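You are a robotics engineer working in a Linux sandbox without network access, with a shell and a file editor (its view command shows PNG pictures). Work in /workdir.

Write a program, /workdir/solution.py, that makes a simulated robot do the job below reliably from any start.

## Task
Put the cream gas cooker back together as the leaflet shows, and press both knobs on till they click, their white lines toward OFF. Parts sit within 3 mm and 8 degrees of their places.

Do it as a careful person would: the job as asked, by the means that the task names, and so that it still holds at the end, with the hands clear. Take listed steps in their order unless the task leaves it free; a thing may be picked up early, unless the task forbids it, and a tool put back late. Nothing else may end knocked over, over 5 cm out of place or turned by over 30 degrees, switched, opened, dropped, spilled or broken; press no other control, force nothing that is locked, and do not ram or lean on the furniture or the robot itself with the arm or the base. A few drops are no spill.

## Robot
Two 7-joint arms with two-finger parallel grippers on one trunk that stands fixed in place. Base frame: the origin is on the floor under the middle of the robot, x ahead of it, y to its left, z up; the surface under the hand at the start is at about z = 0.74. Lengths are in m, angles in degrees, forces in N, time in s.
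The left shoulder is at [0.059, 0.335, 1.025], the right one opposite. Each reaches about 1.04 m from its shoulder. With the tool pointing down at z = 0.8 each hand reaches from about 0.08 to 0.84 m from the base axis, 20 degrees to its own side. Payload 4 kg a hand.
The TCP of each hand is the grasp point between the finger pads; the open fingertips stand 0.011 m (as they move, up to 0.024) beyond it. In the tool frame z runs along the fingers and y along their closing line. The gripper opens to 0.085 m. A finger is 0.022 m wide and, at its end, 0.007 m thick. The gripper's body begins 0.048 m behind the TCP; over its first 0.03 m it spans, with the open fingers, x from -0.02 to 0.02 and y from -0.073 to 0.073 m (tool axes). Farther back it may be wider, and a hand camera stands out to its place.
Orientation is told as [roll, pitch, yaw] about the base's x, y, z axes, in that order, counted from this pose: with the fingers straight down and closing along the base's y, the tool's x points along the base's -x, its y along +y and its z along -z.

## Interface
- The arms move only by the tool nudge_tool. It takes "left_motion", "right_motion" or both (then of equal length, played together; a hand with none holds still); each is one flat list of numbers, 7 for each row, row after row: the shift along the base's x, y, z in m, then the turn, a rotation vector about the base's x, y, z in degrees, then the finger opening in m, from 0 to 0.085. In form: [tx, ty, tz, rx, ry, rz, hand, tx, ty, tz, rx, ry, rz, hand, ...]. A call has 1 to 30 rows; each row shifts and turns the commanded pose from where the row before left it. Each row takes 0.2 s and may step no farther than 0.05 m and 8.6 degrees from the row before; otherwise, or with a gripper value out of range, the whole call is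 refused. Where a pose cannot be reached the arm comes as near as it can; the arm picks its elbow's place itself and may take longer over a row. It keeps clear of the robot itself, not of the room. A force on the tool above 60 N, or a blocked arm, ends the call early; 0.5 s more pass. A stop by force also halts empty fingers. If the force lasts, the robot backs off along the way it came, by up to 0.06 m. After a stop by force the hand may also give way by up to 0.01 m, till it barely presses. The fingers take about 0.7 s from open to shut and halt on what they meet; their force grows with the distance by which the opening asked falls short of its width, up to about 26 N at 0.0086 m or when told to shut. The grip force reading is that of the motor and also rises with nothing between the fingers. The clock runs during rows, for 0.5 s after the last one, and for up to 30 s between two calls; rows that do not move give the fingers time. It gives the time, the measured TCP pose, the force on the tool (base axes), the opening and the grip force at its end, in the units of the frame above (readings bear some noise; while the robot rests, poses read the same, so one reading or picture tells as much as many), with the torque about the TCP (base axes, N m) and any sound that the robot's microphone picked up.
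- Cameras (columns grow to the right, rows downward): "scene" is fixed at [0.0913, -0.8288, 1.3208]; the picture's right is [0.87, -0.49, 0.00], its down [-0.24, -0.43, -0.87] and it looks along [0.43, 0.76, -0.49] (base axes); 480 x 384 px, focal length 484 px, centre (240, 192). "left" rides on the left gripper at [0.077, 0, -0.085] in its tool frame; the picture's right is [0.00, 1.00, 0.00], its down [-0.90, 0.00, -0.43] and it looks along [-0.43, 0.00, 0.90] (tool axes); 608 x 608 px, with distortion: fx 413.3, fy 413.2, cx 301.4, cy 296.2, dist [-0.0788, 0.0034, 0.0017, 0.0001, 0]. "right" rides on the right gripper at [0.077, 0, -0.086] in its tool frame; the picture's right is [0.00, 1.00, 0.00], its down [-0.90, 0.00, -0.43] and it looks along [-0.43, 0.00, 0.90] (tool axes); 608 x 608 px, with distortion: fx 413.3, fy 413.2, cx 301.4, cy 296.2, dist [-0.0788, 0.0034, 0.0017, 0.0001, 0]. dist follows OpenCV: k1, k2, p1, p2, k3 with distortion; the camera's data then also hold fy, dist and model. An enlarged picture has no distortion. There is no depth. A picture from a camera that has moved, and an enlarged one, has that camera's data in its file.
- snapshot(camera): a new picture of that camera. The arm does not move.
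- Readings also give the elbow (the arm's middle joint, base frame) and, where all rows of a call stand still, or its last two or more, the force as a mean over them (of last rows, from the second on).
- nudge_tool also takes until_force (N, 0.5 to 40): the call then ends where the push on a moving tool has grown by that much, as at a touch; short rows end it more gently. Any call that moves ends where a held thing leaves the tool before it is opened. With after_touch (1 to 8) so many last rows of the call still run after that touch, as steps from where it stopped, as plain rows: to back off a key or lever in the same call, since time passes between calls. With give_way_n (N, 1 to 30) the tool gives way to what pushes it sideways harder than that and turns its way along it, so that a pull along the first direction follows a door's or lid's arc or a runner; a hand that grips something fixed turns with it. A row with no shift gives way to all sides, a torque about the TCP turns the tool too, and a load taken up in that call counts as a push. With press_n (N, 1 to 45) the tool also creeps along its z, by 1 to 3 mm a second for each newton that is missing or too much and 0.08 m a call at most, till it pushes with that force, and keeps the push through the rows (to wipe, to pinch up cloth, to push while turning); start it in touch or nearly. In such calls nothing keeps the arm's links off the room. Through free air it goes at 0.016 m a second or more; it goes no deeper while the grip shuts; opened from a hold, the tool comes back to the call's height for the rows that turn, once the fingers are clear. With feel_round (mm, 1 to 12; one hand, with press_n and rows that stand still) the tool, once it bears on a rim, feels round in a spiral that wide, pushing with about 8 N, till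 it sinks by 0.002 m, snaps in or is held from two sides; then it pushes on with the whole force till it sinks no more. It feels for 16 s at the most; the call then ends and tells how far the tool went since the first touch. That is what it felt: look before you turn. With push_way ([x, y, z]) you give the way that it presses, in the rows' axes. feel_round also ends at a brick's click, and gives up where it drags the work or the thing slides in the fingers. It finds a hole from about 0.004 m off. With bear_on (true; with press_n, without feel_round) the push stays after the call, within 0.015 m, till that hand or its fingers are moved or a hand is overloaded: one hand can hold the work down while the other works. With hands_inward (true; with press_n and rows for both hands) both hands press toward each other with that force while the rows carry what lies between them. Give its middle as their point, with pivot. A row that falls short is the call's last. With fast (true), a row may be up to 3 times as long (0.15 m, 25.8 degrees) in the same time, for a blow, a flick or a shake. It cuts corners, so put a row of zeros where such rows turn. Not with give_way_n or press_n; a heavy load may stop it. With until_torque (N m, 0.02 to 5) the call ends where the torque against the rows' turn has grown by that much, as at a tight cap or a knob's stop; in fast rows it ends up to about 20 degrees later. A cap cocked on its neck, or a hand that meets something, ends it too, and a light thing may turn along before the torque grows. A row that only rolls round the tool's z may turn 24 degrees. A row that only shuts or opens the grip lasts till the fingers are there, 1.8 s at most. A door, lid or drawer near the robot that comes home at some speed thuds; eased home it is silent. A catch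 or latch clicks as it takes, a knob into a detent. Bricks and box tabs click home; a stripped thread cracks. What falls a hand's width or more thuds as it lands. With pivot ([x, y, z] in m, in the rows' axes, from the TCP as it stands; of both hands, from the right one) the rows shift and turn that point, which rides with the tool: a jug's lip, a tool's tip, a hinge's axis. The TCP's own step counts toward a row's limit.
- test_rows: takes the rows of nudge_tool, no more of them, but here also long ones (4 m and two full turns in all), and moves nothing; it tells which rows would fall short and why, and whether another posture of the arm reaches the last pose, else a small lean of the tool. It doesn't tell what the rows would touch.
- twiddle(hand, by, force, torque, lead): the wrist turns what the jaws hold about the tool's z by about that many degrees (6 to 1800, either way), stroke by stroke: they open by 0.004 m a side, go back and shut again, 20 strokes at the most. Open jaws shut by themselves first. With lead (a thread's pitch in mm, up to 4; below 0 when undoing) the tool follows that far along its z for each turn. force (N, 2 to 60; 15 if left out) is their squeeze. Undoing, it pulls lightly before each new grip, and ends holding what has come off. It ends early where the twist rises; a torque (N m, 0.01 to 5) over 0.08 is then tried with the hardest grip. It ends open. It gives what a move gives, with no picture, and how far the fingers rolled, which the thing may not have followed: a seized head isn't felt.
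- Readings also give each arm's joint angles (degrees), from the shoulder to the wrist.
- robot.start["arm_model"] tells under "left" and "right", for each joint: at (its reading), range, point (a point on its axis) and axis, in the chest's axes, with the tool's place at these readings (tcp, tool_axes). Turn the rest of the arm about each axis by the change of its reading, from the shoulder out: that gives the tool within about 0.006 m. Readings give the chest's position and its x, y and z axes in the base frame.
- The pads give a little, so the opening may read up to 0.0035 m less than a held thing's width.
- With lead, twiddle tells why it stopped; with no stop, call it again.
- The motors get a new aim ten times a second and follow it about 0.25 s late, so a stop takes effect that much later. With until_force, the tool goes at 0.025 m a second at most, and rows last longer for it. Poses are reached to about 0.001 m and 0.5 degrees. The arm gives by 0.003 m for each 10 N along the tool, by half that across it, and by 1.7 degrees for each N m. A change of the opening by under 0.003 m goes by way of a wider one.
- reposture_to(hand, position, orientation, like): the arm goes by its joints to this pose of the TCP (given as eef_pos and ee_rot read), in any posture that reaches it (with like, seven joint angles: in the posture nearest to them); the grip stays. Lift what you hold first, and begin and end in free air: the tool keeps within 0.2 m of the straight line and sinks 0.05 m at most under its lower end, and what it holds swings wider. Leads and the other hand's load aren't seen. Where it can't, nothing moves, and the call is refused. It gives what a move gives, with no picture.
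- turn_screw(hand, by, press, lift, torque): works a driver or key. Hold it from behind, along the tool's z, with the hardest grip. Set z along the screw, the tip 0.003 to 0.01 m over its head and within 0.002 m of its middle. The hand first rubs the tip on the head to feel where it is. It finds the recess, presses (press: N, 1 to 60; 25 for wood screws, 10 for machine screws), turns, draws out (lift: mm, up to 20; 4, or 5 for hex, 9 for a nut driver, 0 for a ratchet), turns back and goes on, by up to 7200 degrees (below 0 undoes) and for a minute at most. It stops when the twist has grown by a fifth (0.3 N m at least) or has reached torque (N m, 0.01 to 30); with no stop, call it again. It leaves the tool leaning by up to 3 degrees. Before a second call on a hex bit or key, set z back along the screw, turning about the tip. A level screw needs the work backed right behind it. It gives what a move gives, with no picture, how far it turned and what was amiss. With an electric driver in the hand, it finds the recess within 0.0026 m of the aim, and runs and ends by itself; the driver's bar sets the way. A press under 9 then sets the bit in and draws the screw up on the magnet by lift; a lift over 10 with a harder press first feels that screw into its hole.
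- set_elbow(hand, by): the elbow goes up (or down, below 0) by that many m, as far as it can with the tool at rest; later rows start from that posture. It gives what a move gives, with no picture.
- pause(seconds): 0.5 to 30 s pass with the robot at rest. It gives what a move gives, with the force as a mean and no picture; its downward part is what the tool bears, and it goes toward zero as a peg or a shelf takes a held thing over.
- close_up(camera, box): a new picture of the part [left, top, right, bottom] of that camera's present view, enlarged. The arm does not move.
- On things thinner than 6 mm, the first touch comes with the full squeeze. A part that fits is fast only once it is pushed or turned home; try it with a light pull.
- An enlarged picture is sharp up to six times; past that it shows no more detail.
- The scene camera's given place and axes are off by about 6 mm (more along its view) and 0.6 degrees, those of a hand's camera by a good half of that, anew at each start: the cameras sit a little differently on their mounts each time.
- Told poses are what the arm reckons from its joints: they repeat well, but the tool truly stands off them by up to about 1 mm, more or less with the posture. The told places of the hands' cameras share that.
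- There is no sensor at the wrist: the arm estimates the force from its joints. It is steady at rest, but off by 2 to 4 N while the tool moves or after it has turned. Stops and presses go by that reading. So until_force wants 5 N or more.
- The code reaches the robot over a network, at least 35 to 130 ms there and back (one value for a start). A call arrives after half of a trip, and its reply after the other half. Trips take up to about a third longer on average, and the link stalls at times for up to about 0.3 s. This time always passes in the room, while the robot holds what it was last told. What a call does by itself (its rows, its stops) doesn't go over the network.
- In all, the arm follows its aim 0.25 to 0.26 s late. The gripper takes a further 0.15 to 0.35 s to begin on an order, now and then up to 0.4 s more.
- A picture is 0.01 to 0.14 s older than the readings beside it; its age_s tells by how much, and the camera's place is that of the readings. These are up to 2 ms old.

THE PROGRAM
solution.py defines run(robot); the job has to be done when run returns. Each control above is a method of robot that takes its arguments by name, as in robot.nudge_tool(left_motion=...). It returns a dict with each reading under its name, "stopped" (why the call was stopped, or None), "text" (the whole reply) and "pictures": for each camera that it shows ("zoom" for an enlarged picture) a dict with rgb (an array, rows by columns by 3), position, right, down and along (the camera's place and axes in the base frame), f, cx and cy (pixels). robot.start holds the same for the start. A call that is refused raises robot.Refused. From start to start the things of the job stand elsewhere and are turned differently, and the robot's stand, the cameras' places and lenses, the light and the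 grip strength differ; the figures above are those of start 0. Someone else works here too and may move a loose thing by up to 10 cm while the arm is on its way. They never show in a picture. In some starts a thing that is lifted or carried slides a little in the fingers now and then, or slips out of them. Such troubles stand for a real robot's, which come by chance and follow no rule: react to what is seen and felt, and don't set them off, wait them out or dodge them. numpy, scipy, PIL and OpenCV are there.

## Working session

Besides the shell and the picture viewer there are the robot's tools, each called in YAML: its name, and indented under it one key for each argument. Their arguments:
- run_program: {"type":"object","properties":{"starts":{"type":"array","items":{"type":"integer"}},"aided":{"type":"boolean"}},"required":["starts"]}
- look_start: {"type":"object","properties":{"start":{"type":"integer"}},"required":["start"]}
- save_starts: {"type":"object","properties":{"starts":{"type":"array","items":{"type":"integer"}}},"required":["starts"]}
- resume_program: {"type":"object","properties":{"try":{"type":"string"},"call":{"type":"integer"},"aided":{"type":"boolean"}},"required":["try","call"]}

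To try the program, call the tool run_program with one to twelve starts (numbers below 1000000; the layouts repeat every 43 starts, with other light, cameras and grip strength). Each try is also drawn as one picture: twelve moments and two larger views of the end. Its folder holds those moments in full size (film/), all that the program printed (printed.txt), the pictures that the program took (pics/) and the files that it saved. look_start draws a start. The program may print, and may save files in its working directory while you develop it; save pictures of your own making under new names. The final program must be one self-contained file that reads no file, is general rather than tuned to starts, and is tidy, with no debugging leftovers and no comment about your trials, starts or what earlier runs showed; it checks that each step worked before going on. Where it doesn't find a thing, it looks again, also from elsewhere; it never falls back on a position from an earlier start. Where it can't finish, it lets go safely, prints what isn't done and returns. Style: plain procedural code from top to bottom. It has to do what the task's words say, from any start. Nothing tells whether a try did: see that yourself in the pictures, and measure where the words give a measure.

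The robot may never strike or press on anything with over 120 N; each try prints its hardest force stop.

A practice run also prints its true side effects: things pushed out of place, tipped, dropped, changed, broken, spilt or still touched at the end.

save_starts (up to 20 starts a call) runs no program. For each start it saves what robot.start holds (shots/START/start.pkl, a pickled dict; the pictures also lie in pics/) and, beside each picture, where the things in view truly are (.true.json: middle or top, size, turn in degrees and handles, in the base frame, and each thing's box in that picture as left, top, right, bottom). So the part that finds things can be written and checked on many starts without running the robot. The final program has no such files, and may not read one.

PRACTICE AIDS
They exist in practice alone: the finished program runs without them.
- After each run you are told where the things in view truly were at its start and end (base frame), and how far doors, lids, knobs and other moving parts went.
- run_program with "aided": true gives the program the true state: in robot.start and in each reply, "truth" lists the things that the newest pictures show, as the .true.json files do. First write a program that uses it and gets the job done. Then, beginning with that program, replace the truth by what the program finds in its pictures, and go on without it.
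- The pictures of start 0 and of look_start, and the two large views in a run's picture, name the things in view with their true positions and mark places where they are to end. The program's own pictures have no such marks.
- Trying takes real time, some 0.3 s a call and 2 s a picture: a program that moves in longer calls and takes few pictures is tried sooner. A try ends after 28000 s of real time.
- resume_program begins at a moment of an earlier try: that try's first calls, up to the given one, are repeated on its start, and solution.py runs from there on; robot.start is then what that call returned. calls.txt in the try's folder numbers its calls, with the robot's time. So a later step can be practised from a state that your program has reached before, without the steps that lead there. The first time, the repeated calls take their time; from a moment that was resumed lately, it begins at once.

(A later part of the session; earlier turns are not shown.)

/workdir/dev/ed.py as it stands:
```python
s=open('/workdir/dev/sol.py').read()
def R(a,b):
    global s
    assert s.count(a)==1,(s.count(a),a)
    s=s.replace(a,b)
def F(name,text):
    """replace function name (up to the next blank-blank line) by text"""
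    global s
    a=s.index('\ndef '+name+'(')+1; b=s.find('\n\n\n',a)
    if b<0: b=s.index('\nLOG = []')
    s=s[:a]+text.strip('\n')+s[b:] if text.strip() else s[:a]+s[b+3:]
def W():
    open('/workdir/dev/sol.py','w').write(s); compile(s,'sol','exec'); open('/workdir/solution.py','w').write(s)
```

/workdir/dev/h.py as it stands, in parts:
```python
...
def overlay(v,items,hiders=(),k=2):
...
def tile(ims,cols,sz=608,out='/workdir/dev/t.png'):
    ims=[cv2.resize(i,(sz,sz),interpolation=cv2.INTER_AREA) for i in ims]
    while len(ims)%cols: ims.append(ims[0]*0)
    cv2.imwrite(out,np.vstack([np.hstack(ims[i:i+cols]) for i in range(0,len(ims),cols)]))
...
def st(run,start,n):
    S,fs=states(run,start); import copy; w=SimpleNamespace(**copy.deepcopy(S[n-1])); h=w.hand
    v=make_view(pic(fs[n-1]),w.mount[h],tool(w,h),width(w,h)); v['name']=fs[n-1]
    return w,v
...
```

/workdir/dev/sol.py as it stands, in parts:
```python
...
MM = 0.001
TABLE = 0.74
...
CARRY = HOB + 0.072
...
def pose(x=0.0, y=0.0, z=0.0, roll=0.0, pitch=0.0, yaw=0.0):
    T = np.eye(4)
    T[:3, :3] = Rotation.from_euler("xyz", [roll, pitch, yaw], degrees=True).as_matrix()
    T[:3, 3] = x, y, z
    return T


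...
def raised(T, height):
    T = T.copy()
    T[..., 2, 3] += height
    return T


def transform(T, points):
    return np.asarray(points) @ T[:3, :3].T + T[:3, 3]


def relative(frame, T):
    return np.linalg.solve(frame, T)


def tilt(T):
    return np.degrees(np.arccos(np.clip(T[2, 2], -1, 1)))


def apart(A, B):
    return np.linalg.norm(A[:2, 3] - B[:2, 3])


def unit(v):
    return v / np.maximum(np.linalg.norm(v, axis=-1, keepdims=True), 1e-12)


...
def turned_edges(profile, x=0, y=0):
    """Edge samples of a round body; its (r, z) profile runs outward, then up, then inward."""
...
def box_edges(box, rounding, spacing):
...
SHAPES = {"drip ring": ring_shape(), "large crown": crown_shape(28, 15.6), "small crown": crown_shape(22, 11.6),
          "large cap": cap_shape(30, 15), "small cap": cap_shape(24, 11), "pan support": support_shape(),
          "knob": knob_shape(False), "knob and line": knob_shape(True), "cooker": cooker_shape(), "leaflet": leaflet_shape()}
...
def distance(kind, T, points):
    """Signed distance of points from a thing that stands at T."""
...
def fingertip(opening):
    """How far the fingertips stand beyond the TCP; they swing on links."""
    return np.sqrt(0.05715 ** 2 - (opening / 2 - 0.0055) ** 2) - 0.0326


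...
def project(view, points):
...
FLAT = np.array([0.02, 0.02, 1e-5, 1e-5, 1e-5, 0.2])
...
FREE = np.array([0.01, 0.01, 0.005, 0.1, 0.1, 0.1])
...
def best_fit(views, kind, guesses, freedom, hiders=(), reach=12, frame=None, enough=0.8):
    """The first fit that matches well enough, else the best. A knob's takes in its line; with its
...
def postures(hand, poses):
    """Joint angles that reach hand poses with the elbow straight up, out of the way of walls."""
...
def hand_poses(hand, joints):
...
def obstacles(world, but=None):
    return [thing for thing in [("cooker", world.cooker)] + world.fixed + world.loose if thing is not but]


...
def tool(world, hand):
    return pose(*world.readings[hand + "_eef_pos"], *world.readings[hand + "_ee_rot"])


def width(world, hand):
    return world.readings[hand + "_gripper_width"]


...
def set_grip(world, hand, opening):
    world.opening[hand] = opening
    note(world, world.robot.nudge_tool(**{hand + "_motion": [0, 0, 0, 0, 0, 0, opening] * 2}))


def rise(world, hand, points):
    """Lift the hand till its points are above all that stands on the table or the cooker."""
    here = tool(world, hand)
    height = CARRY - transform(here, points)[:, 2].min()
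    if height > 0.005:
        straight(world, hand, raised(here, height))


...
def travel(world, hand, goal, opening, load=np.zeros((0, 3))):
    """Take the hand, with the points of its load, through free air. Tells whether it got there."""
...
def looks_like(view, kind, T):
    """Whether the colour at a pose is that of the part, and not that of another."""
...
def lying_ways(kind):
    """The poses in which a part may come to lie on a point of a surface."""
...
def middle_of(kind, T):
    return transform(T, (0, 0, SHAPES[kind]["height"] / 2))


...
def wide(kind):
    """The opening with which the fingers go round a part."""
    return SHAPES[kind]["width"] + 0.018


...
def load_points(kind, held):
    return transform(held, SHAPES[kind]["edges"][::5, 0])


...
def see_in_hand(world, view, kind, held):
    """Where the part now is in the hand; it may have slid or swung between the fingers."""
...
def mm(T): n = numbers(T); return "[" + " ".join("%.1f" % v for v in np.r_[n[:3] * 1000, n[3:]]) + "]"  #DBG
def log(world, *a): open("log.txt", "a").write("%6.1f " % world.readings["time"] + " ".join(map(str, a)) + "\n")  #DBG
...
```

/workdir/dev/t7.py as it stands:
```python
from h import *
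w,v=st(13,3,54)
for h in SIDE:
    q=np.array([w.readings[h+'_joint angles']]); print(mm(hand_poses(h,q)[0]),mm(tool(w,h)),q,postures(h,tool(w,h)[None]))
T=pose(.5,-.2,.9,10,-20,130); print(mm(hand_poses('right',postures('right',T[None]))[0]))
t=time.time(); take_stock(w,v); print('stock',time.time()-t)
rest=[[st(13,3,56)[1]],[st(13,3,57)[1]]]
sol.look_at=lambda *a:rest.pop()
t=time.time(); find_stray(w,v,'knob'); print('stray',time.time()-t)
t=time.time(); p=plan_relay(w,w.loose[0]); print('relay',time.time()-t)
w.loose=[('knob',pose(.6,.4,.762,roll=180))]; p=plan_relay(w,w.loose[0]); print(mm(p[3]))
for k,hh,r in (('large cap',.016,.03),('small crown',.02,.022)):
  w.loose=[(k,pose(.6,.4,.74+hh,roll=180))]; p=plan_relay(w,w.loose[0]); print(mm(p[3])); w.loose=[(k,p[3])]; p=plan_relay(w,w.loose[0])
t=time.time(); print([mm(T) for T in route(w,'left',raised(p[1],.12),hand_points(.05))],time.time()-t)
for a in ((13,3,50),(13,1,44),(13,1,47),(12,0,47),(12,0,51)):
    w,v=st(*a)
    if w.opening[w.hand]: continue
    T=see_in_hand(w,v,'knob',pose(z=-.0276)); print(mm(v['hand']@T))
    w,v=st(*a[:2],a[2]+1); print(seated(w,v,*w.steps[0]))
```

```bash
cd /workdir/dev; python3 - <<'E'
from ed import *
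R("green < 1.2","green < 0.7")
F('locate','''
def locate(world, view, kind, guess):
    """Fit a loose part whose height and tilt are known. Gives its pose and how well it matches:
    0 if it is not there, None if the view can't tell."""
    hiders = [thing for thing in obstacles(world) if np.linalg.norm(thing[1][:3, 3] - guess[:3, 3]) > 0.015]
    guesses = [pose(shift, shift) @ guess for shift in (0, 0.003, -0.003)]
    T, match, shown = best_fit([view], kind, guesses, FLAT, hiders)
    if shown < (0.55 if SHAPES[kind]["radius"] > 0.05 else 0.75) or unit(view["pose"][:3, 3] - T[:3, 3])[2] < 0.7:
        return guess, None
    if match > 0.45: log(world, "    loc", kind, mm(T), round(match, 2), round(shown, 2), looks_like(view, kind, T))  #DBG
    if not looks_like(view, kind, T):
        return guess, 0
    if match > 0.62:
        return T, match
    return guess, None if match > 0.35 and apart(T, guess) < 0.004 else 0
''')
F('fit_any_way','''
def hover_gap(world, kind, T):
    """How far a part at T would float above what is under it; below 0 if it would be sunk in."""
    points = transform(T, SHAPES[kind]["edges"][:, 0])
    return min([points[:, 2].min() - TABLE] + [distance(*thing, points).min() for thing in obstacles(world)])


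def fit_any_way(world, views, kind, spots, reach):
    """The best fit of a part with its middle near one of the spots, whichever way up it lies."""
    fits = []
    for spot, way in itertools.product(spots, lying_ways(kind)):
        T, match, shown = best_fit(views, kind, [spot @ pose(*-middle_of(kind, way)) @ way],
                                   FREE * (1, 1, 1, 3, 3, 3), obstacles(world), reach, spot)
        match *= min(2 * shown, 1) * any(looks_like(view, kind, T) for view in views)
        doubt = min(abs(hover_gap(world, kind, T)), 0.006) * 12 * len(views) + tilt(T) / 2000
        fits.append((match - doubt, T, match))
    return max(fits, key=lambda found: found[0])[1:]
''')
R('''    T, match, shown = fit_any_way(world, [view], kind, spots, 14)
    log(world, "  stray?", kind, mm(T), round(match, 2), round(shown, 2), len(spots))  #DBG''','''    T, match = fit_any_way(world, [view], kind, spots, 14)
    log(world, "  stray?", kind, mm(T), round(match, 2), len(spots))  #DBG''')
R("if match < 0.5 or shown < 0.35 or T[2, 3] < TABLE - 0.03:","if match < 0.5 or T[2, 3] < TABLE - 0.03:")
R('''        T, match, shown = fit_any_way(world, [view] + views''','''        T, match = fit_any_way(world, [view] + views''')
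R('''round(tilt(T)), round(match, 2), round(shown, 2))  #DBG
    if match > 0.5:''','''round(tilt(T)), round(match, 2), round(hover_gap(world, kind, T) * 1000, 1))  #DBG
    if match > 0.55 and abs(hover_gap(world, kind, T)) < 0.004:''')
R('''([(0, 0.36)], [(0.17, 0.36), (-0.17, 0.36), (-0.19, 0.05), (0.12, 0.08)],
                                         [(-0.03, 0.1), (0.32, 0.38), (0, 0.45)]) for side in (-1, 1) for x, y in group]''',
'''SEARCH_SPOTS for side in (-1, 1) for x, y in group]''')
R('''TOO_MUCH = 10
''','''SEARCH_SPOTS = [[(0, 0.36)], [(-0.19, 0.1)], [(0.17, 0.36), (-0.17, 0.36)],
                [(0.12, 0.08), (-0.03, 0.1), (0.32, 0.38), (0, 0.45)]]
TOO_MUCH = 10
''')
F('grasps','''
def grasps(kind, leans):
    """Hand poses in a part's frame, each with a cost for how far the hand leans and how shallow it grips."""
    form = SHAPES[kind]
    if kind == "drip ring":
        holds = [(0, pose(0, side * 0.0542, form["tips"], roll=-side * 10)) for side in (1, -1)]
    elif kind == "pan support":
        holds = [(0, pose(0.033, 0, form["tips"]))]
    else:
        holds = [(0, pose(z=form["tips"])), (2, pose(z=0.55 * form["height"]))]
    for (cost, hold), lean in itertools.product(holds, leans):
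        slant = np.sin(np.radians(lean))
        tips = pose(-0.008 * slant * (form["width"] > 0.01), 0, 0.011 * abs(slant), pitch=lean)
        if not cost or abs(lean) < 25:
            yield cost + abs(lean) / 30, hold @ tips @ pose(z=fingertip(form["width"]))
''')
R('''    return ([(cost, grasp, pose()) for cost, grasp in slanted]
            + [(cost + 3, grasp @ pose(yaw=yaw), side) for cost, grasp in grasps(kind, (-90,)) for yaw in (0, 180)])''',
'''    from_above = pose(0.008, 0, form["height"] / 2, pitch=-90) @ pose(z=fingertip(form["width"]))
    return ([(cost, grasp, pose()) for cost, grasp in slanted]
            + [(4 + abs(lean) / 30, from_above @ pose(pitch=lean, yaw=yaw), side)
               for lean in (0, -15, 15) for yaw in (0, 180, 90, 270)])''')
R('''    if abs(width(world, hand) - SHAPES[kind]["width"]) > 0.0042:''','''    by_ends = abs(relative(thing[1], goal)[2, 1]) > 0.7
    if abs(width(world, hand) - SHAPES[kind]["height" if by_ends else "width"]) > 0.0042:''')
# practice harness: let a part fall on purpose
R('''    load = load_points(kind, held)
''','''    load = load_points(kind, held)
    if DROP: drop_test(world, hand, kind, held, goal, load)  #DBG
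''')
import ed
ed.s+='''DROP = {}  #DBG
def drop_test(world, hand, kind, held, goal, load):  #DBG
    rng = world.__dict__.setdefault("rng", np.random.default_rng(int(world.cooker[0, 3] * 1e7))); done = world.__dict__.setdefault("dropped", [])  #DBG
    if len(world.steps) in done: return  #DBG
    done.append(len(world.steps))  #DBG
    if rng.random() > DROP.get(kind.split()[-1], 0): return  #DBG
    rise(world, hand, load); share = rng.choice(DROP["where"]); share = rng.random() if share == 0.5 else share  #DBG
    end = postures(hand, raised(goal, CARRY - transform(goal, load)[:, 2].min())[None])[0]  #DBG
    if share: travel(world, hand, hand_poses(hand, (np.array(world.readings[hand + "_joint angles"]) * (1 - share) + end * share)[None])[0], 0, load)  #DBG
    d = rng.normal(0, 0.004, 2).tolist(); r = rng.normal(0, 1.2, 3).tolist()  #DBG
    world.robot.nudge_tool(**{hand + "_motion": [*d, 0, *r, wide(kind)] * 4}); set_grip(world, hand, 0); log(world, "!! DROPPED", kind, round(share, 2), mm(tool(world, hand) @ held))  #DBG
'''
W()
E
cat > drop.py <<'E'
import sys,re
s=open('/workdir/dev/sol.py').read()
open('/workdir/solution.py','w').write(s.replace('DROP = {}','DROP = '+sys.argv[1]))
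E
cat > t8.py <<'E'
from h import *
# in-hand regression: nominal grasp from the PLAN lines
for r,s in ((16,12),(16,8),(16,4),(15,4)):
    n=0
    for l in open(f'/workdir/runs/{r:03d}_start{s}/log.txt'):
        if 'PLAN' in l and l.count('[')==3:
            a=[np.array(x.split(),float)*[.001,.001,.001,1,1,1] for x in re.findall(r'\[(.*?)\]',l)]; held=relative(pose(*a[1]),pose(*a[0])); k=l.split('PLAN ')[1].split(' [')[0]
        if '  pic' in l: n+=1
        if 'HELD' in l and (k=='knob' or 'cap' in k or 'ring' in k):
            w,v=st(r,s,n); print(l[14:].strip(),'->',end=''); see_in_hand(w,v,k,held)
E
python3 t8.py; python3 t7.py 2>&1 | tail -3
```

```text
drip ring [0.7 -0.5 0.7 -0.0 -0.5 0.3] 0.73 0.64 ->  HELD drip ring [0.0 -0.6 0.6 -0.2 -0.3 -0.2] 0.8 0.64
drip ring [0.9 -0.4 0.6 0.2 -0.3 0.3] 0.76 0.66 ->  HELD drip ring [0.4 0.6 0.7 0.1 -0.1 1.3] 0.72 0.66
small cap [0.4 0.2 0.3 -0.4 0.3 0.0] 0.87 0.68 ->  HELD small cap [0.8 0.3 0.3 -0.3 0.3 0.0] 0.84 0.67
large cap [-1.1 1.0 -2.5 0.1 25.0 0.5] 0.46 0.74 ->  HELD large cap [-0.8 0.0 -7.4 -0.2 -16.7 1.6] 0.33 0.85
large cap [0.3 -0.8 -0.2 -0.4 0.1 0.2] 0.92 0.7 ->  HELD large cap [0.0 -0.3 -0.1 -0.8 0.1 -0.0] 0.92 0.7
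knob [-1.4 0.5 1.2 0.6 2.6 -0.1] 0.89 0.78 ->  HELD knob [-0.9 -0.1 -0.6 1.5 0.2 -1.7] 0.86 0.78
knob [4.7 -1.0 -4.2 -0.3 -6.0 1.2] 0.83 0.78 ->  HELD knob [2.2 -0.6 -3.5 -1.0 -0.6 -0.6] 0.84 0.78
knob [0.7 -1.0 -0.1 0.2 -2.6 0.6] 0.91 0.79 ->  HELD knob [1.1 -0.6 -1.4 0.1 -1.2 -0.8] 0.95 0.78
drip ring [0.7 -1.5 -6.1 -1.8 -0.3 -0.2] 0.68 0.75 ->  HELD drip ring [0.0 -0.6 -5.7 -2.0 -0.2 -0.3] 0.65 0.75
drip ring [0.8 1.3 -0.5 2.2 0.8 0.4] 0.72 0.6 ->  HELD drip ring [0.1 1.1 -1.8 1.7 0.9 1.0] 0.69 0.59
small cap [-0.1 0.3 -3.0 -5.2 0.4 -0.0] 0.82 0.67 ->  HELD small cap [-0.2 0.1 -3.0 -5.3 0.3 -0.0] 0.85 0.68
large cap [-0.1 0.1 -0.4 -0.3 0.0 0.2] 0.81 0.7 ->  HELD large cap [-0.3 0.5 -0.6 -0.2 0.2 -0.0] 0.87 0.68
knob [0.7 -0.7 0.5 0.3 2.9 -1.1] 0.89 0.78 ->  HELD knob [0.9 -0.3 -0.7 -0.8 0.4 -2.0] 0.83 0.79
knob [0.1 0.4 0.2 -0.5 -0.3 -0.1] 1.0 0.78 ->  HELD knob [-0.1 0.5 0.1 -0.3 -0.3 -0.5] 1.0 0.78
drip ring [0.2 -0.9 -3.7 -2.2 -0.6 -0.2] 0.78 0.7 ->  HELD drip ring [0.3 -0.2 -4.1 -2.2 -0.6 -0.8] 0.78 0.7
drip ring [1.2 -0.3 0.5 -0.1 -0.4 -0.4] 0.7 0.61 ->  HELD drip ring [0.4 -0.5 -0.1 -0.1 0.0 -1.1] 0.7 0.61
small cap [0.1 0.1 0.5 -0.4 0.1 -0.0] 0.82 0.67 ->  HELD small cap [-0.0 0.3 -0.1 -0.2 0.1 -0.0] 0.84 0.66
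large cap [-0.3 0.7 1.1 0.3 1.4 -0.1] 0.65 0.71 ->  HELD large cap [0.1 0.3 -0.9 -0.3 0.3 0.0] 0.66 0.7
knob [0.7 -0.7 -0.1 0.6 3.8 0.9] 0.86 0.78 ->  HELD knob [0.4 -0.0 -0.1 -0.5 0.6 -1.8] 0.8 0.78
knob [0.1 0.5 -0.0 -1.0 0.2 -0.3] 0.96 0.81 ->  HELD knob [0.2 0.8 0.1 -0.8 0.0 0.3] 0.96 0.81
drip ring [0.9 1.7 1.5 0.2 -0.2 -0.5] 0.79 0.67 ->  HELD drip ring [0.1 1.0 0.9 0.1 -0.2 -0.3] 0.82 0.67
drip ring [2.4 -0.8 0.6 -0.0 -0.2 -0.7] 0.74 0.6 ->  HELD drip ring [0.5 -0.5 0.1 -0.1 -0.1 -1.6] 0.73 0.6
small cap [0.5 0.3 -5.0 0.7 0.1 -0.0] 0.75 0.67 ->  HELD small cap [0.4 0.3 -5.2 0.3 0.2 -0.0] 0.71 0.67
large cap [1.0 -0.2 3.0 -0.2 7.3 0.1] 0.57 0.67 ->  HELD large cap [0.9 0.6 -1.6 -5.5 0.5 -0.0] 0.67 0.71
large cap [2.1 0.5 -7.6 -0.5 -9.1 -0.1] 0.5 0.74 ->  HELD large cap [1.0 0.7 -1.3 -5.6 0.6 -0.5] 0.83 0.7
    for failed in world.failed:
                  ^^^^^^^^^^^^
AttributeError: 'types.SimpleNamespace' object has no attribute 'failed'. Did you mean: 'fixed'?
```

```bash
cd /workdir/dev; sed -i 's/w=SimpleNamespace(\*\*copy.deepcopy(S\[n-1\]));/w=SimpleNamespace(**{"failed":[],**copy.deepcopy(S[n-1])});/' h.py; cat >> h.py <<'E'
def helds(r,s):
    n=0
    for l in open(f'/workdir/runs/{r:03d}_start{s}/log.txt'):
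        if 'PLAN' in l and l.count('[')==3:
            a=[np.array(x.split(),float)*[.001,.001,.001,1,1,1] for x in re.findall(r'\[(.*?)\]',l)]; held=relative(pose(*a[1]),pose(*a[0])); k=l.split('PLAN ')[1].split(' [')[0]
        if '  pic' in l: n+=1
        if 'HELD' in l: yield n,k,held
E
cat > t8.py <<'E'
from h import *
ims=[]
for r,s in ((16,12),(16,8),(16,4)):
  for n,k,held in helds(r,s):
    if k=='knob':
        w,v=st(r,s,n); T=see_in_hand(w,v,k,held)
        im=overlay(v,[('knob and line',v['hand']@T)],k=3); u=(project(v,middle_of(k,v['hand']@held))*3).astype(int); ims.append(im[u[1]-240:u[1]+240,u[0]-240:u[0]+240])
tile(ims[:6],3,450)
E
python3 t8.py
```

```text
  HELD knob [-0.9 -0.1 -0.6 1.5 0.2 -1.7] 0.86 0.78
  HELD knob [2.2 -0.6 -3.5 -1.0 -0.6 -0.6] 0.84 0.78
  HELD knob [1.1 -0.6 -1.4 0.1 -1.2 -0.8] 0.95 0.78
  HELD knob [0.9 -0.3 -0.7 -0.8 0.4 -2.0] 0.83 0.79
  HELD knob [-0.1 0.5 0.1 -0.3 -0.3 -0.5] 1.0 0.78
  HELD knob [0.4 -0.0 -0.1 -0.5 0.6 -1.8] 0.8 0.78
  HELD knob [0.2 0.8 0.1 -0.8 0.0 0.3] 0.96 0.81
```

View /workdir/dev/t.png

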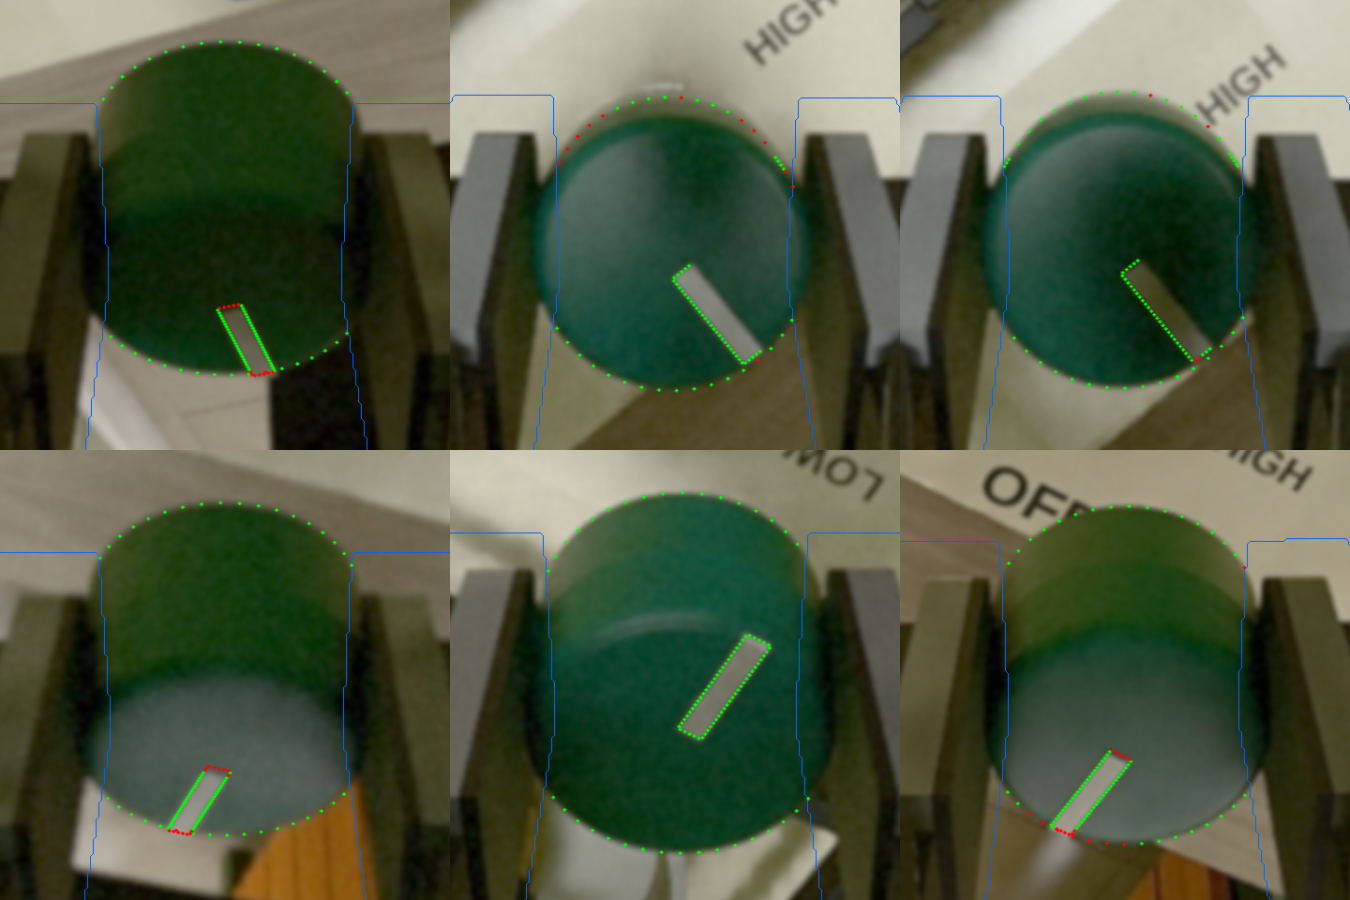

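```bash
cd /workdir/dev; cat > t8.py <<'E'
from h import *
sol.log=lambda *a:0
C=[(st(r,s,n),held) for r,ss in ((15,(2,3,7)),(16,(4,8,9,10,11,12,13,14))) for s in ss for n,k,held in helds(r,s) if k=='knob']
profile = [(0, 0), (16, 0), (15.9, 12), (15.2, 20.3), (14.7, 21.3), (13.2, 22), (0, 22)]
for z,a,b in itertools.product((22,22.25,22.5,22.75),(-14,),(-1.5,-1.8)):
    line=box_edges((a,b,-1.3,1.3,z-.1,z),0,.5); e=np.concatenate([turned_edges(profile),line[abs(line[:,0,2]-z)<.01]]); e[:,0]*=MM; SHAPES['knob and line']['edges']=e
    o=[]; sol.log=lambda w,*a:o.append([*map(float,a[2][1:-1].split()),a[3]])
    for (w,v),held in C: see_in_hand(w,v,'knob',held)
    print(z,a,b,np.mean(o,0),np.std(o,0))
E
python3 t8.py
```

```text
22 -14 -1.5 [ 0.22 -0.01 -0.51 -0.17  0.31  0.19  0.88] [0.91 0.46 0.86 0.68 1.46 1.74 0.06]
22 -14 -1.8 [ 0.11 -0.02 -0.38 -0.1  -0.13  0.18  0.88] [0.83 0.48 0.66 0.57 1.61 1.74 0.05]
22.25 -14 -1.5 [ 0.2  -0.03 -0.5  -0.18  0.28  0.22  0.89] [0.91 0.48 0.88 0.45 1.61 1.82 0.06]
22.25 -14 -1.8 [ 0.15 -0.03 -0.35 -0.02  0.18  0.27  0.9 ] [0.85 0.51 0.58 0.4  0.64 1.76 0.05]
22.5 -14 -1.5 [ 0.17 -0.03 -0.45 -0.03 -0.05  0.23  0.91] [0.89 0.49 0.59 0.36 0.86 1.77 0.06]
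22.5 -14 -1.8 [ 0.2  -0.02 -0.47  0.23 -0.02  0.31  0.9 ] [0.81 0.5  0.55 0.82 0.61 1.75 0.05]
22.75 -14 -1.5 [ 0.17 -0.04 -0.52  0.06 -0.41  0.27  0.9 ] [0.88 0.51 0.59 0.34 0.79 1.81 0.06]
22.75 -14 -1.8 [ 0.14 -0.04 -0.47  0.07 -0.86  0.23  0.9 ] [0.84 0.49 0.59 0.29 1.42 1.87 0.06]
```

```bash
cd /workdir/dev; python3 - <<'E'
from ed import *
R("box_edges((-14, -1.5, -1.3, 1.3, 21.9, 22), 0, 0.5)","box_edges((-14, -1.65, -1.3, 1.3, 22, 22.4), 0, 0.5)")
R("line[(line[:, 0, 2] == 22) & with_line]","line[(line[:, 0, 2] > 22) & with_line]")
W()
E
python3 t7.py 2>&1 | grep PLAN | grep -v " 10 False"; python3 drop.py '{"ring":.5,"crown":.6,"cap":.5,"support":.3,"knob":1,"where":[0]}'
```

```text
PLAN knob [622.2 362.5 756.0 89.5 -73.0 120.2] 4.47 False left [629.1 372.5 770.7 -0.2 20.0 119.7] [510.5 370.4 771.6 0.0 -0.0 40.0]
PLAN knob [600.0 400.0 762.0 180.0 -0.0 0.0] 3.28 False left [600.0 390.4 769.4 -0.0 -38.0 90.0] [494.4 321.2 765.6 0.0 52.0 -150.0]
PLAN large cap [600.0 400.0 756.0 180.0 -0.0 0.0] 3.26 False left [600.0 393.2 766.3 -0.0 -38.0 90.0] [494.5 321.2 776.8 0.0 52.0 -150.0]
PLAN large cap [503.4 326.4 770.0 0.0 90.0 30.0] 2.66 False left [525.7 339.2 777.8 0.0 45.0 30.0] [504.4 325.3 765.7 0.0 -45.0 40.0]
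PLAN small crown [600.0 400.0 760.0 180.0 -0.0 0.0] 3.25 False left [600.0 391.3 768.2 -0.0 -38.0 90.0] [494.6 321.3 770.7 0.0 52.0 -150.0]
PLAN small crown [501.7 325.4 762.0 0.0 90.0 30.0] 2.66 False left [525.4 339.1 772.0 0.0 45.0 30.0] [502.7 323.9 767.4 0.0 -45.0 40.0]
```

run_program:
  starts: [15,16,17,18,19,20]
  aided: true

```text
start 15: the program ran to its end; ended at 576 s after 267 calls; force stops 0; side effects: none; picture: runs/017_start15/film.png
truly, at the start (base frame, m): steel drip ring middle [0.506, 0.22, 0.749], turned 90.0 degrees; large brass burner crown middle [0.445, -0.43, 0.75], turned -81.0 degrees; large black burner cap middle [0.651, 0.423, 0.748], turned -106.0 degrees; iron pan support middle [0.742, 0.277, 0.765], turned 177.0 degrees; steel drip ring middle [0.539, -0.229, 0.749], turned -164.0 degrees; small brass burner crown middle [0.611, 0.241, 0.75], turned -17.0 degrees; small black burner cap middle [0.616, -0.401, 0.748], turned -9.0 degrees; iron pan support middle [0.788, -0.296, 0.765], turned -4.0 degrees; green cooker knob middle [0.872, 0.416, 0.751], turned -122.0 degrees; green cooker knob middle [0.636, -0.34, 0.751], turned -172.0 degrees
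truly, at the end (base frame, m): steel drip ring middle [0.69, 0.082, 0.804], turned 19.0 degrees; large brass burner crown middle [0.691, 0.083, 0.811], turned 21.0 degrees; large black burner cap middle [0.69, 0.083, 0.822], turned -126.0 degrees; iron pan support middle [0.69, 0.083, 0.82], turned 90.0 degrees; steel drip ring middle [0.69, -0.082, 0.804], turned -104.0 degrees; small brass burner crown middle [0.69, -0.083, 0.811], turned -89.0 degrees; small black burner cap middle [0.69, -0.083, 0.822], turned 22.0 degrees; iron pan support middle [0.69, -0.083, 0.82], turned 90.0 degrees; green cooker knob middle [0.577, 0.083, 0.809], turned -90.0 degrees; green cooker knob middle [0.577, -0.083, 0.809], turned -90.0 degrees

start 16: the program ran to its end; ended at 576 s after 292 calls; force stops 0; side effects: none; picture: runs/017_start16/film.png
truly, at the start (base frame, m): steel drip ring middle [0.434, 0.315, 0.749], turned -93.0 degrees; large brass burner crown middle [0.375, -0.379, 0.75], turned -154.0 degrees; large black burner cap middle [0.414, 0.426, 0.748], turned -96.0 degrees; iron pan support middle [0.625, 0.29, 0.765], turned -72.0 degrees; steel drip ring middle [0.364, -0.263, 0.749], turned -90.0 degrees; small brass burner crown middle [0.326, 0.371, 0.75], turned 30.0 degrees; small black burner cap middle [0.481, -0.433, 0.748], turned 113.0 degrees; iron pan support middle [0.629, -0.241, 0.765], turned -87.0 degrees; green cooker knob middle [0.502, 0.424, 0.751], turned -58.0 degrees; green cooker knob middle [0.567, -0.418, 0.751], turned 12.0 degrees
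truly, at the end (base frame, m): steel drip ring middle [0.54, 0.083, 0.804], turned -123.0 degrees; large brass burner crown middle [0.539, 0.083, 0.811], turned -105.0 degrees; large black burner cap middle [0.539, 0.082, 0.822], turned -131.0 degrees; iron pan support middle [0.54, 0.082, 0.82], turned -90.0 degrees; steel drip ring middle [0.54, -0.082, 0.804], turned -66.0 degrees; small brass burner crown middle [0.539, -0.083, 0.811], turned -125.0 degrees; small black burner cap middle [0.539, -0.082, 0.822], turned 139.0 degrees; iron pan support middle [0.541, -0.083, 0.82], turned -90.0 degrees; green cooker knob middle [0.427, 0.083, 0.809], turned -89.0 degrees; green cooker knob middle [0.427, -0.083, 0.809], turned -90.0 degrees

start 17: the program ran to its end; ended at 982 s after 473 calls; force stops 0; side effects: gh bowl0 was dropped, not set down; gh support0 was dropped, not set down; gh large crown was dropped, not set down; picture: runs/017_start17/film.png
truly, at the start (base frame, m): steel drip ring middle [0.512, 0.28, 0.749], turned 23.0 degrees; large brass burner crown middle [0.536, -0.412, 0.75], turned -125.0 degrees; large black burner cap middle [0.594, 0.42, 0.748], turned -90.0 degrees; iron pan support middle [0.732, 0.259, 0.765], turned -17.0 degrees; steel drip ring middle [0.537, -0.243, 0.749], turned -143.0 degrees; small brass burner crown middle [0.501, 0.405, 0.75], turned 10.0 degrees; small black burner cap middle [0.784, -0.434, 0.748], turned 61.0 degrees; iron pan support middle [0.725, -0.271, 0.765], turned -173.0 degrees; green cooker knob middle [0.813, 0.411, 0.751], turned -54.0 degrees; green cooker knob middle [0.656, -0.41, 0.751], turned 65.0 degrees
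truly, at the end (base frame, m): steel drip ring middle [0.69, 0.083, 0.804], turned -46.0 degrees; large brass burner crown middle [0.69, 0.083, 0.811], turned -31.0 degrees; large black burner cap middle [0.69, 0.083, 0.829], turned 95.0 degrees; iron pan support middle [0.69, 0.083, 0.82], turned 0.0 degrees; steel drip ring middle [0.689, -0.083, 0.804], turned -81.0 degrees; small brass burner crown middle [0.69, -0.083, 0.811], turned -76.0 degrees; small black burner cap middle [0.69, -0.083, 0.822], turned 41.0 degrees; iron pan support middle [0.691, -0.082, 0.82], turned -180.0 degrees; green cooker knob middle [0.577, 0.083, 0.809], turned -90.0 degrees; green cooker knob middle [0.577, -0.083, 0.809], turned -90.0 degrees

start 18: the program ran to its end; ended at 654 s after 318 calls; force stops 0; side effects: none; picture: runs/017_start18/film.png
truly, at the start (base frame, m): steel drip ring middle [0.418, 0.237, 0.749], turned -83.0 degrees; large brass burner crown middle [0.508, -0.429, 0.75], turned -17.0 degrees; large black burner cap middle [0.558, 0.438, 0.748], turned -113.0 degrees; iron pan support middle [0.635, 0.287, 0.765], turned -85.0 degrees; steel drip ring middle [0.381, -0.26, 0.749], turned 98.0 degrees; small brass burner crown middle [0.362, 0.355, 0.75], turned -135.0 degrees; small black burner cap middle [0.712, -0.385, 0.748], turned -169.0 degrees; iron pan support middle [0.568, -0.279, 0.765], turned -61.0 degrees; green cooker knob middle [0.429, 0.35, 0.751], turned -99.0 degrees; green cooker knob middle [0.631, -0.43, 0.751], turned 19.0 degrees
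truly, at the end (base frame, m): steel drip ring middle [0.54, 0.083, 0.804], turned -94.0 degrees; large brass burner crown middle [0.54, 0.083, 0.811], turned 24.0 degrees; large black burner cap middle [0.54, 0.083, 0.822], turned -142.0 degrees; iron pan support middle [0.54, 0.084, 0.82], turned -90.0 degrees; steel drip ring middle [0.54, -0.082, 0.804], turned 104.0 degrees; small brass burner crown middle [0.539, -0.083, 0.811], turned 157.0 degrees; small black burner cap middle [0.539, -0.083, 0.822], turned -138.0 degrees; iron pan support middle [0.54, -0.083, 0.82], turned -90.0 degrees; green cooker knob middle [0.427, 0.083, 0.809], turned -90.0 degrees; green cooker knob middle [0.427, -0.083, 0.809], turned -91.0 degrees

start 19: the program ran to its end; ended at 736 s after 353 calls; force stops 0; side effects: gh bowl0 was dropped, not set down; gh large crown was dropped, not set down; gh bowl1 was dropped, not set down; picture: runs/017_start19/film.png
truly, at the start (base frame, m): steel drip ring middle [0.469, 0.291, 0.749], turned -170.0 degrees; large brass burner crown middle [0.525, -0.326, 0.75], turned 179.0 degrees; large black burner cap middle [0.55, 0.487, 0.748], turned 85.0 degrees; iron pan support middle [0.684, 0.336, 0.765], turned -104.0 degrees; steel drip ring middle [0.451, -0.197, 0.749], turned -62.0 degrees; small brass burner crown middle [0.406, 0.409, 0.75], turned -72.0 degrees; small black burner cap middle [0.615, -0.36, 0.748], turned 63.0 degrees; iron pan support middle [0.697, -0.239, 0.765], turned 180.0 degrees; green cooker knob middle [0.456, -0.345, 0.751], turned 164.0 degrees
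truly, at the end (base frame, m): steel drip ring middle [0.591, 0.132, 0.804], turned 177.0 degrees; large brass burner crown middle [0.59, 0.133, 0.811], turned -105.0 degrees; large black burner cap middle [0.591, 0.133, 0.822], turned 53.0 degrees; iron pan support middle [0.59, 0.133, 0.82], turned -90.0 degrees; steel drip ring middle [0.59, -0.034, 0.804], turned -101.0 degrees; small brass burner crown middle [0.59, -0.034, 0.811], turned -128.0 degrees; small black burner cap middle [0.59, -0.033, 0.829], turned 129.0 degrees; iron pan support middle [0.59, -0.032, 0.82], turned -180.0 degrees; green cooker knob middle [0.477, 0.133, 0.809], turned -90.0 degrees; green cooker knob middle [0.477, -0.033, 0.809], turned -90.0 degrees

start 20: the program ran to its end; ended at 756 s after 390 calls; force stops 0; side effects: gh bowl1 was dropped, not set down; gh small cap was dropped, not set down; gh small crown was dropped, not set down; picture: runs/017_start20/film.png
truly, at the start (base frame, m): steel drip ring middle [0.456, 0.291, 0.749], turned 172.0 degrees; large brass burner crown middle [0.461, -0.359, 0.75], turned 63.0 degrees; large black burner cap middle [0.573, 0.441, 0.748], turned -87.0 degrees; iron pan support middle [0.662, 0.302, 0.765], turned -103.0 degrees; steel drip ring middle [0.42, -0.219, 0.749], turned -91.0 degrees; small brass burner crown middle [0.447, 0.444, 0.75], turned -27.0 degrees; small black burner cap middle [0.609, -0.376, 0.748], turned 15.0 degrees; iron pan support middle [0.654, -0.228, 0.765], turned -177.0 degrees; green cooker knob middle [0.676, 0.423, 0.751], turned -2.0 degrees; green cooker knob middle [0.367, -0.317, 0.751], turned 67.0 degrees
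truly, at the end (base frame, m): steel drip ring middle [0.59, 0.133, 0.804], turned 157.0 degrees; large brass burner crown middle [0.59, 0.134, 0.811], turned 111.0 degrees; large black burner cap middle [0.591, 0.134, 0.822], turned -119.0 degrees; iron pan support middle [0.59, 0.132, 0.82], turned -90.0 degrees; steel drip ring middle [0.59, -0.032, 0.804], turned -136.0 degrees; small brass burner crown middle [0.59, -0.033, 0.811], turned -74.0 degrees; small black burner cap middle [0.591, -0.032, 0.822], turned 48.0 degrees; iron pan support middle [0.591, -0.032, 0.82], turned -180.0 degrees; green cooker knob middle [0.477, 0.133, 0.809], turned -89.0 degrees; green cooker knob middle [0.477, -0.033, 0.809], turned -90.0 degrees
```

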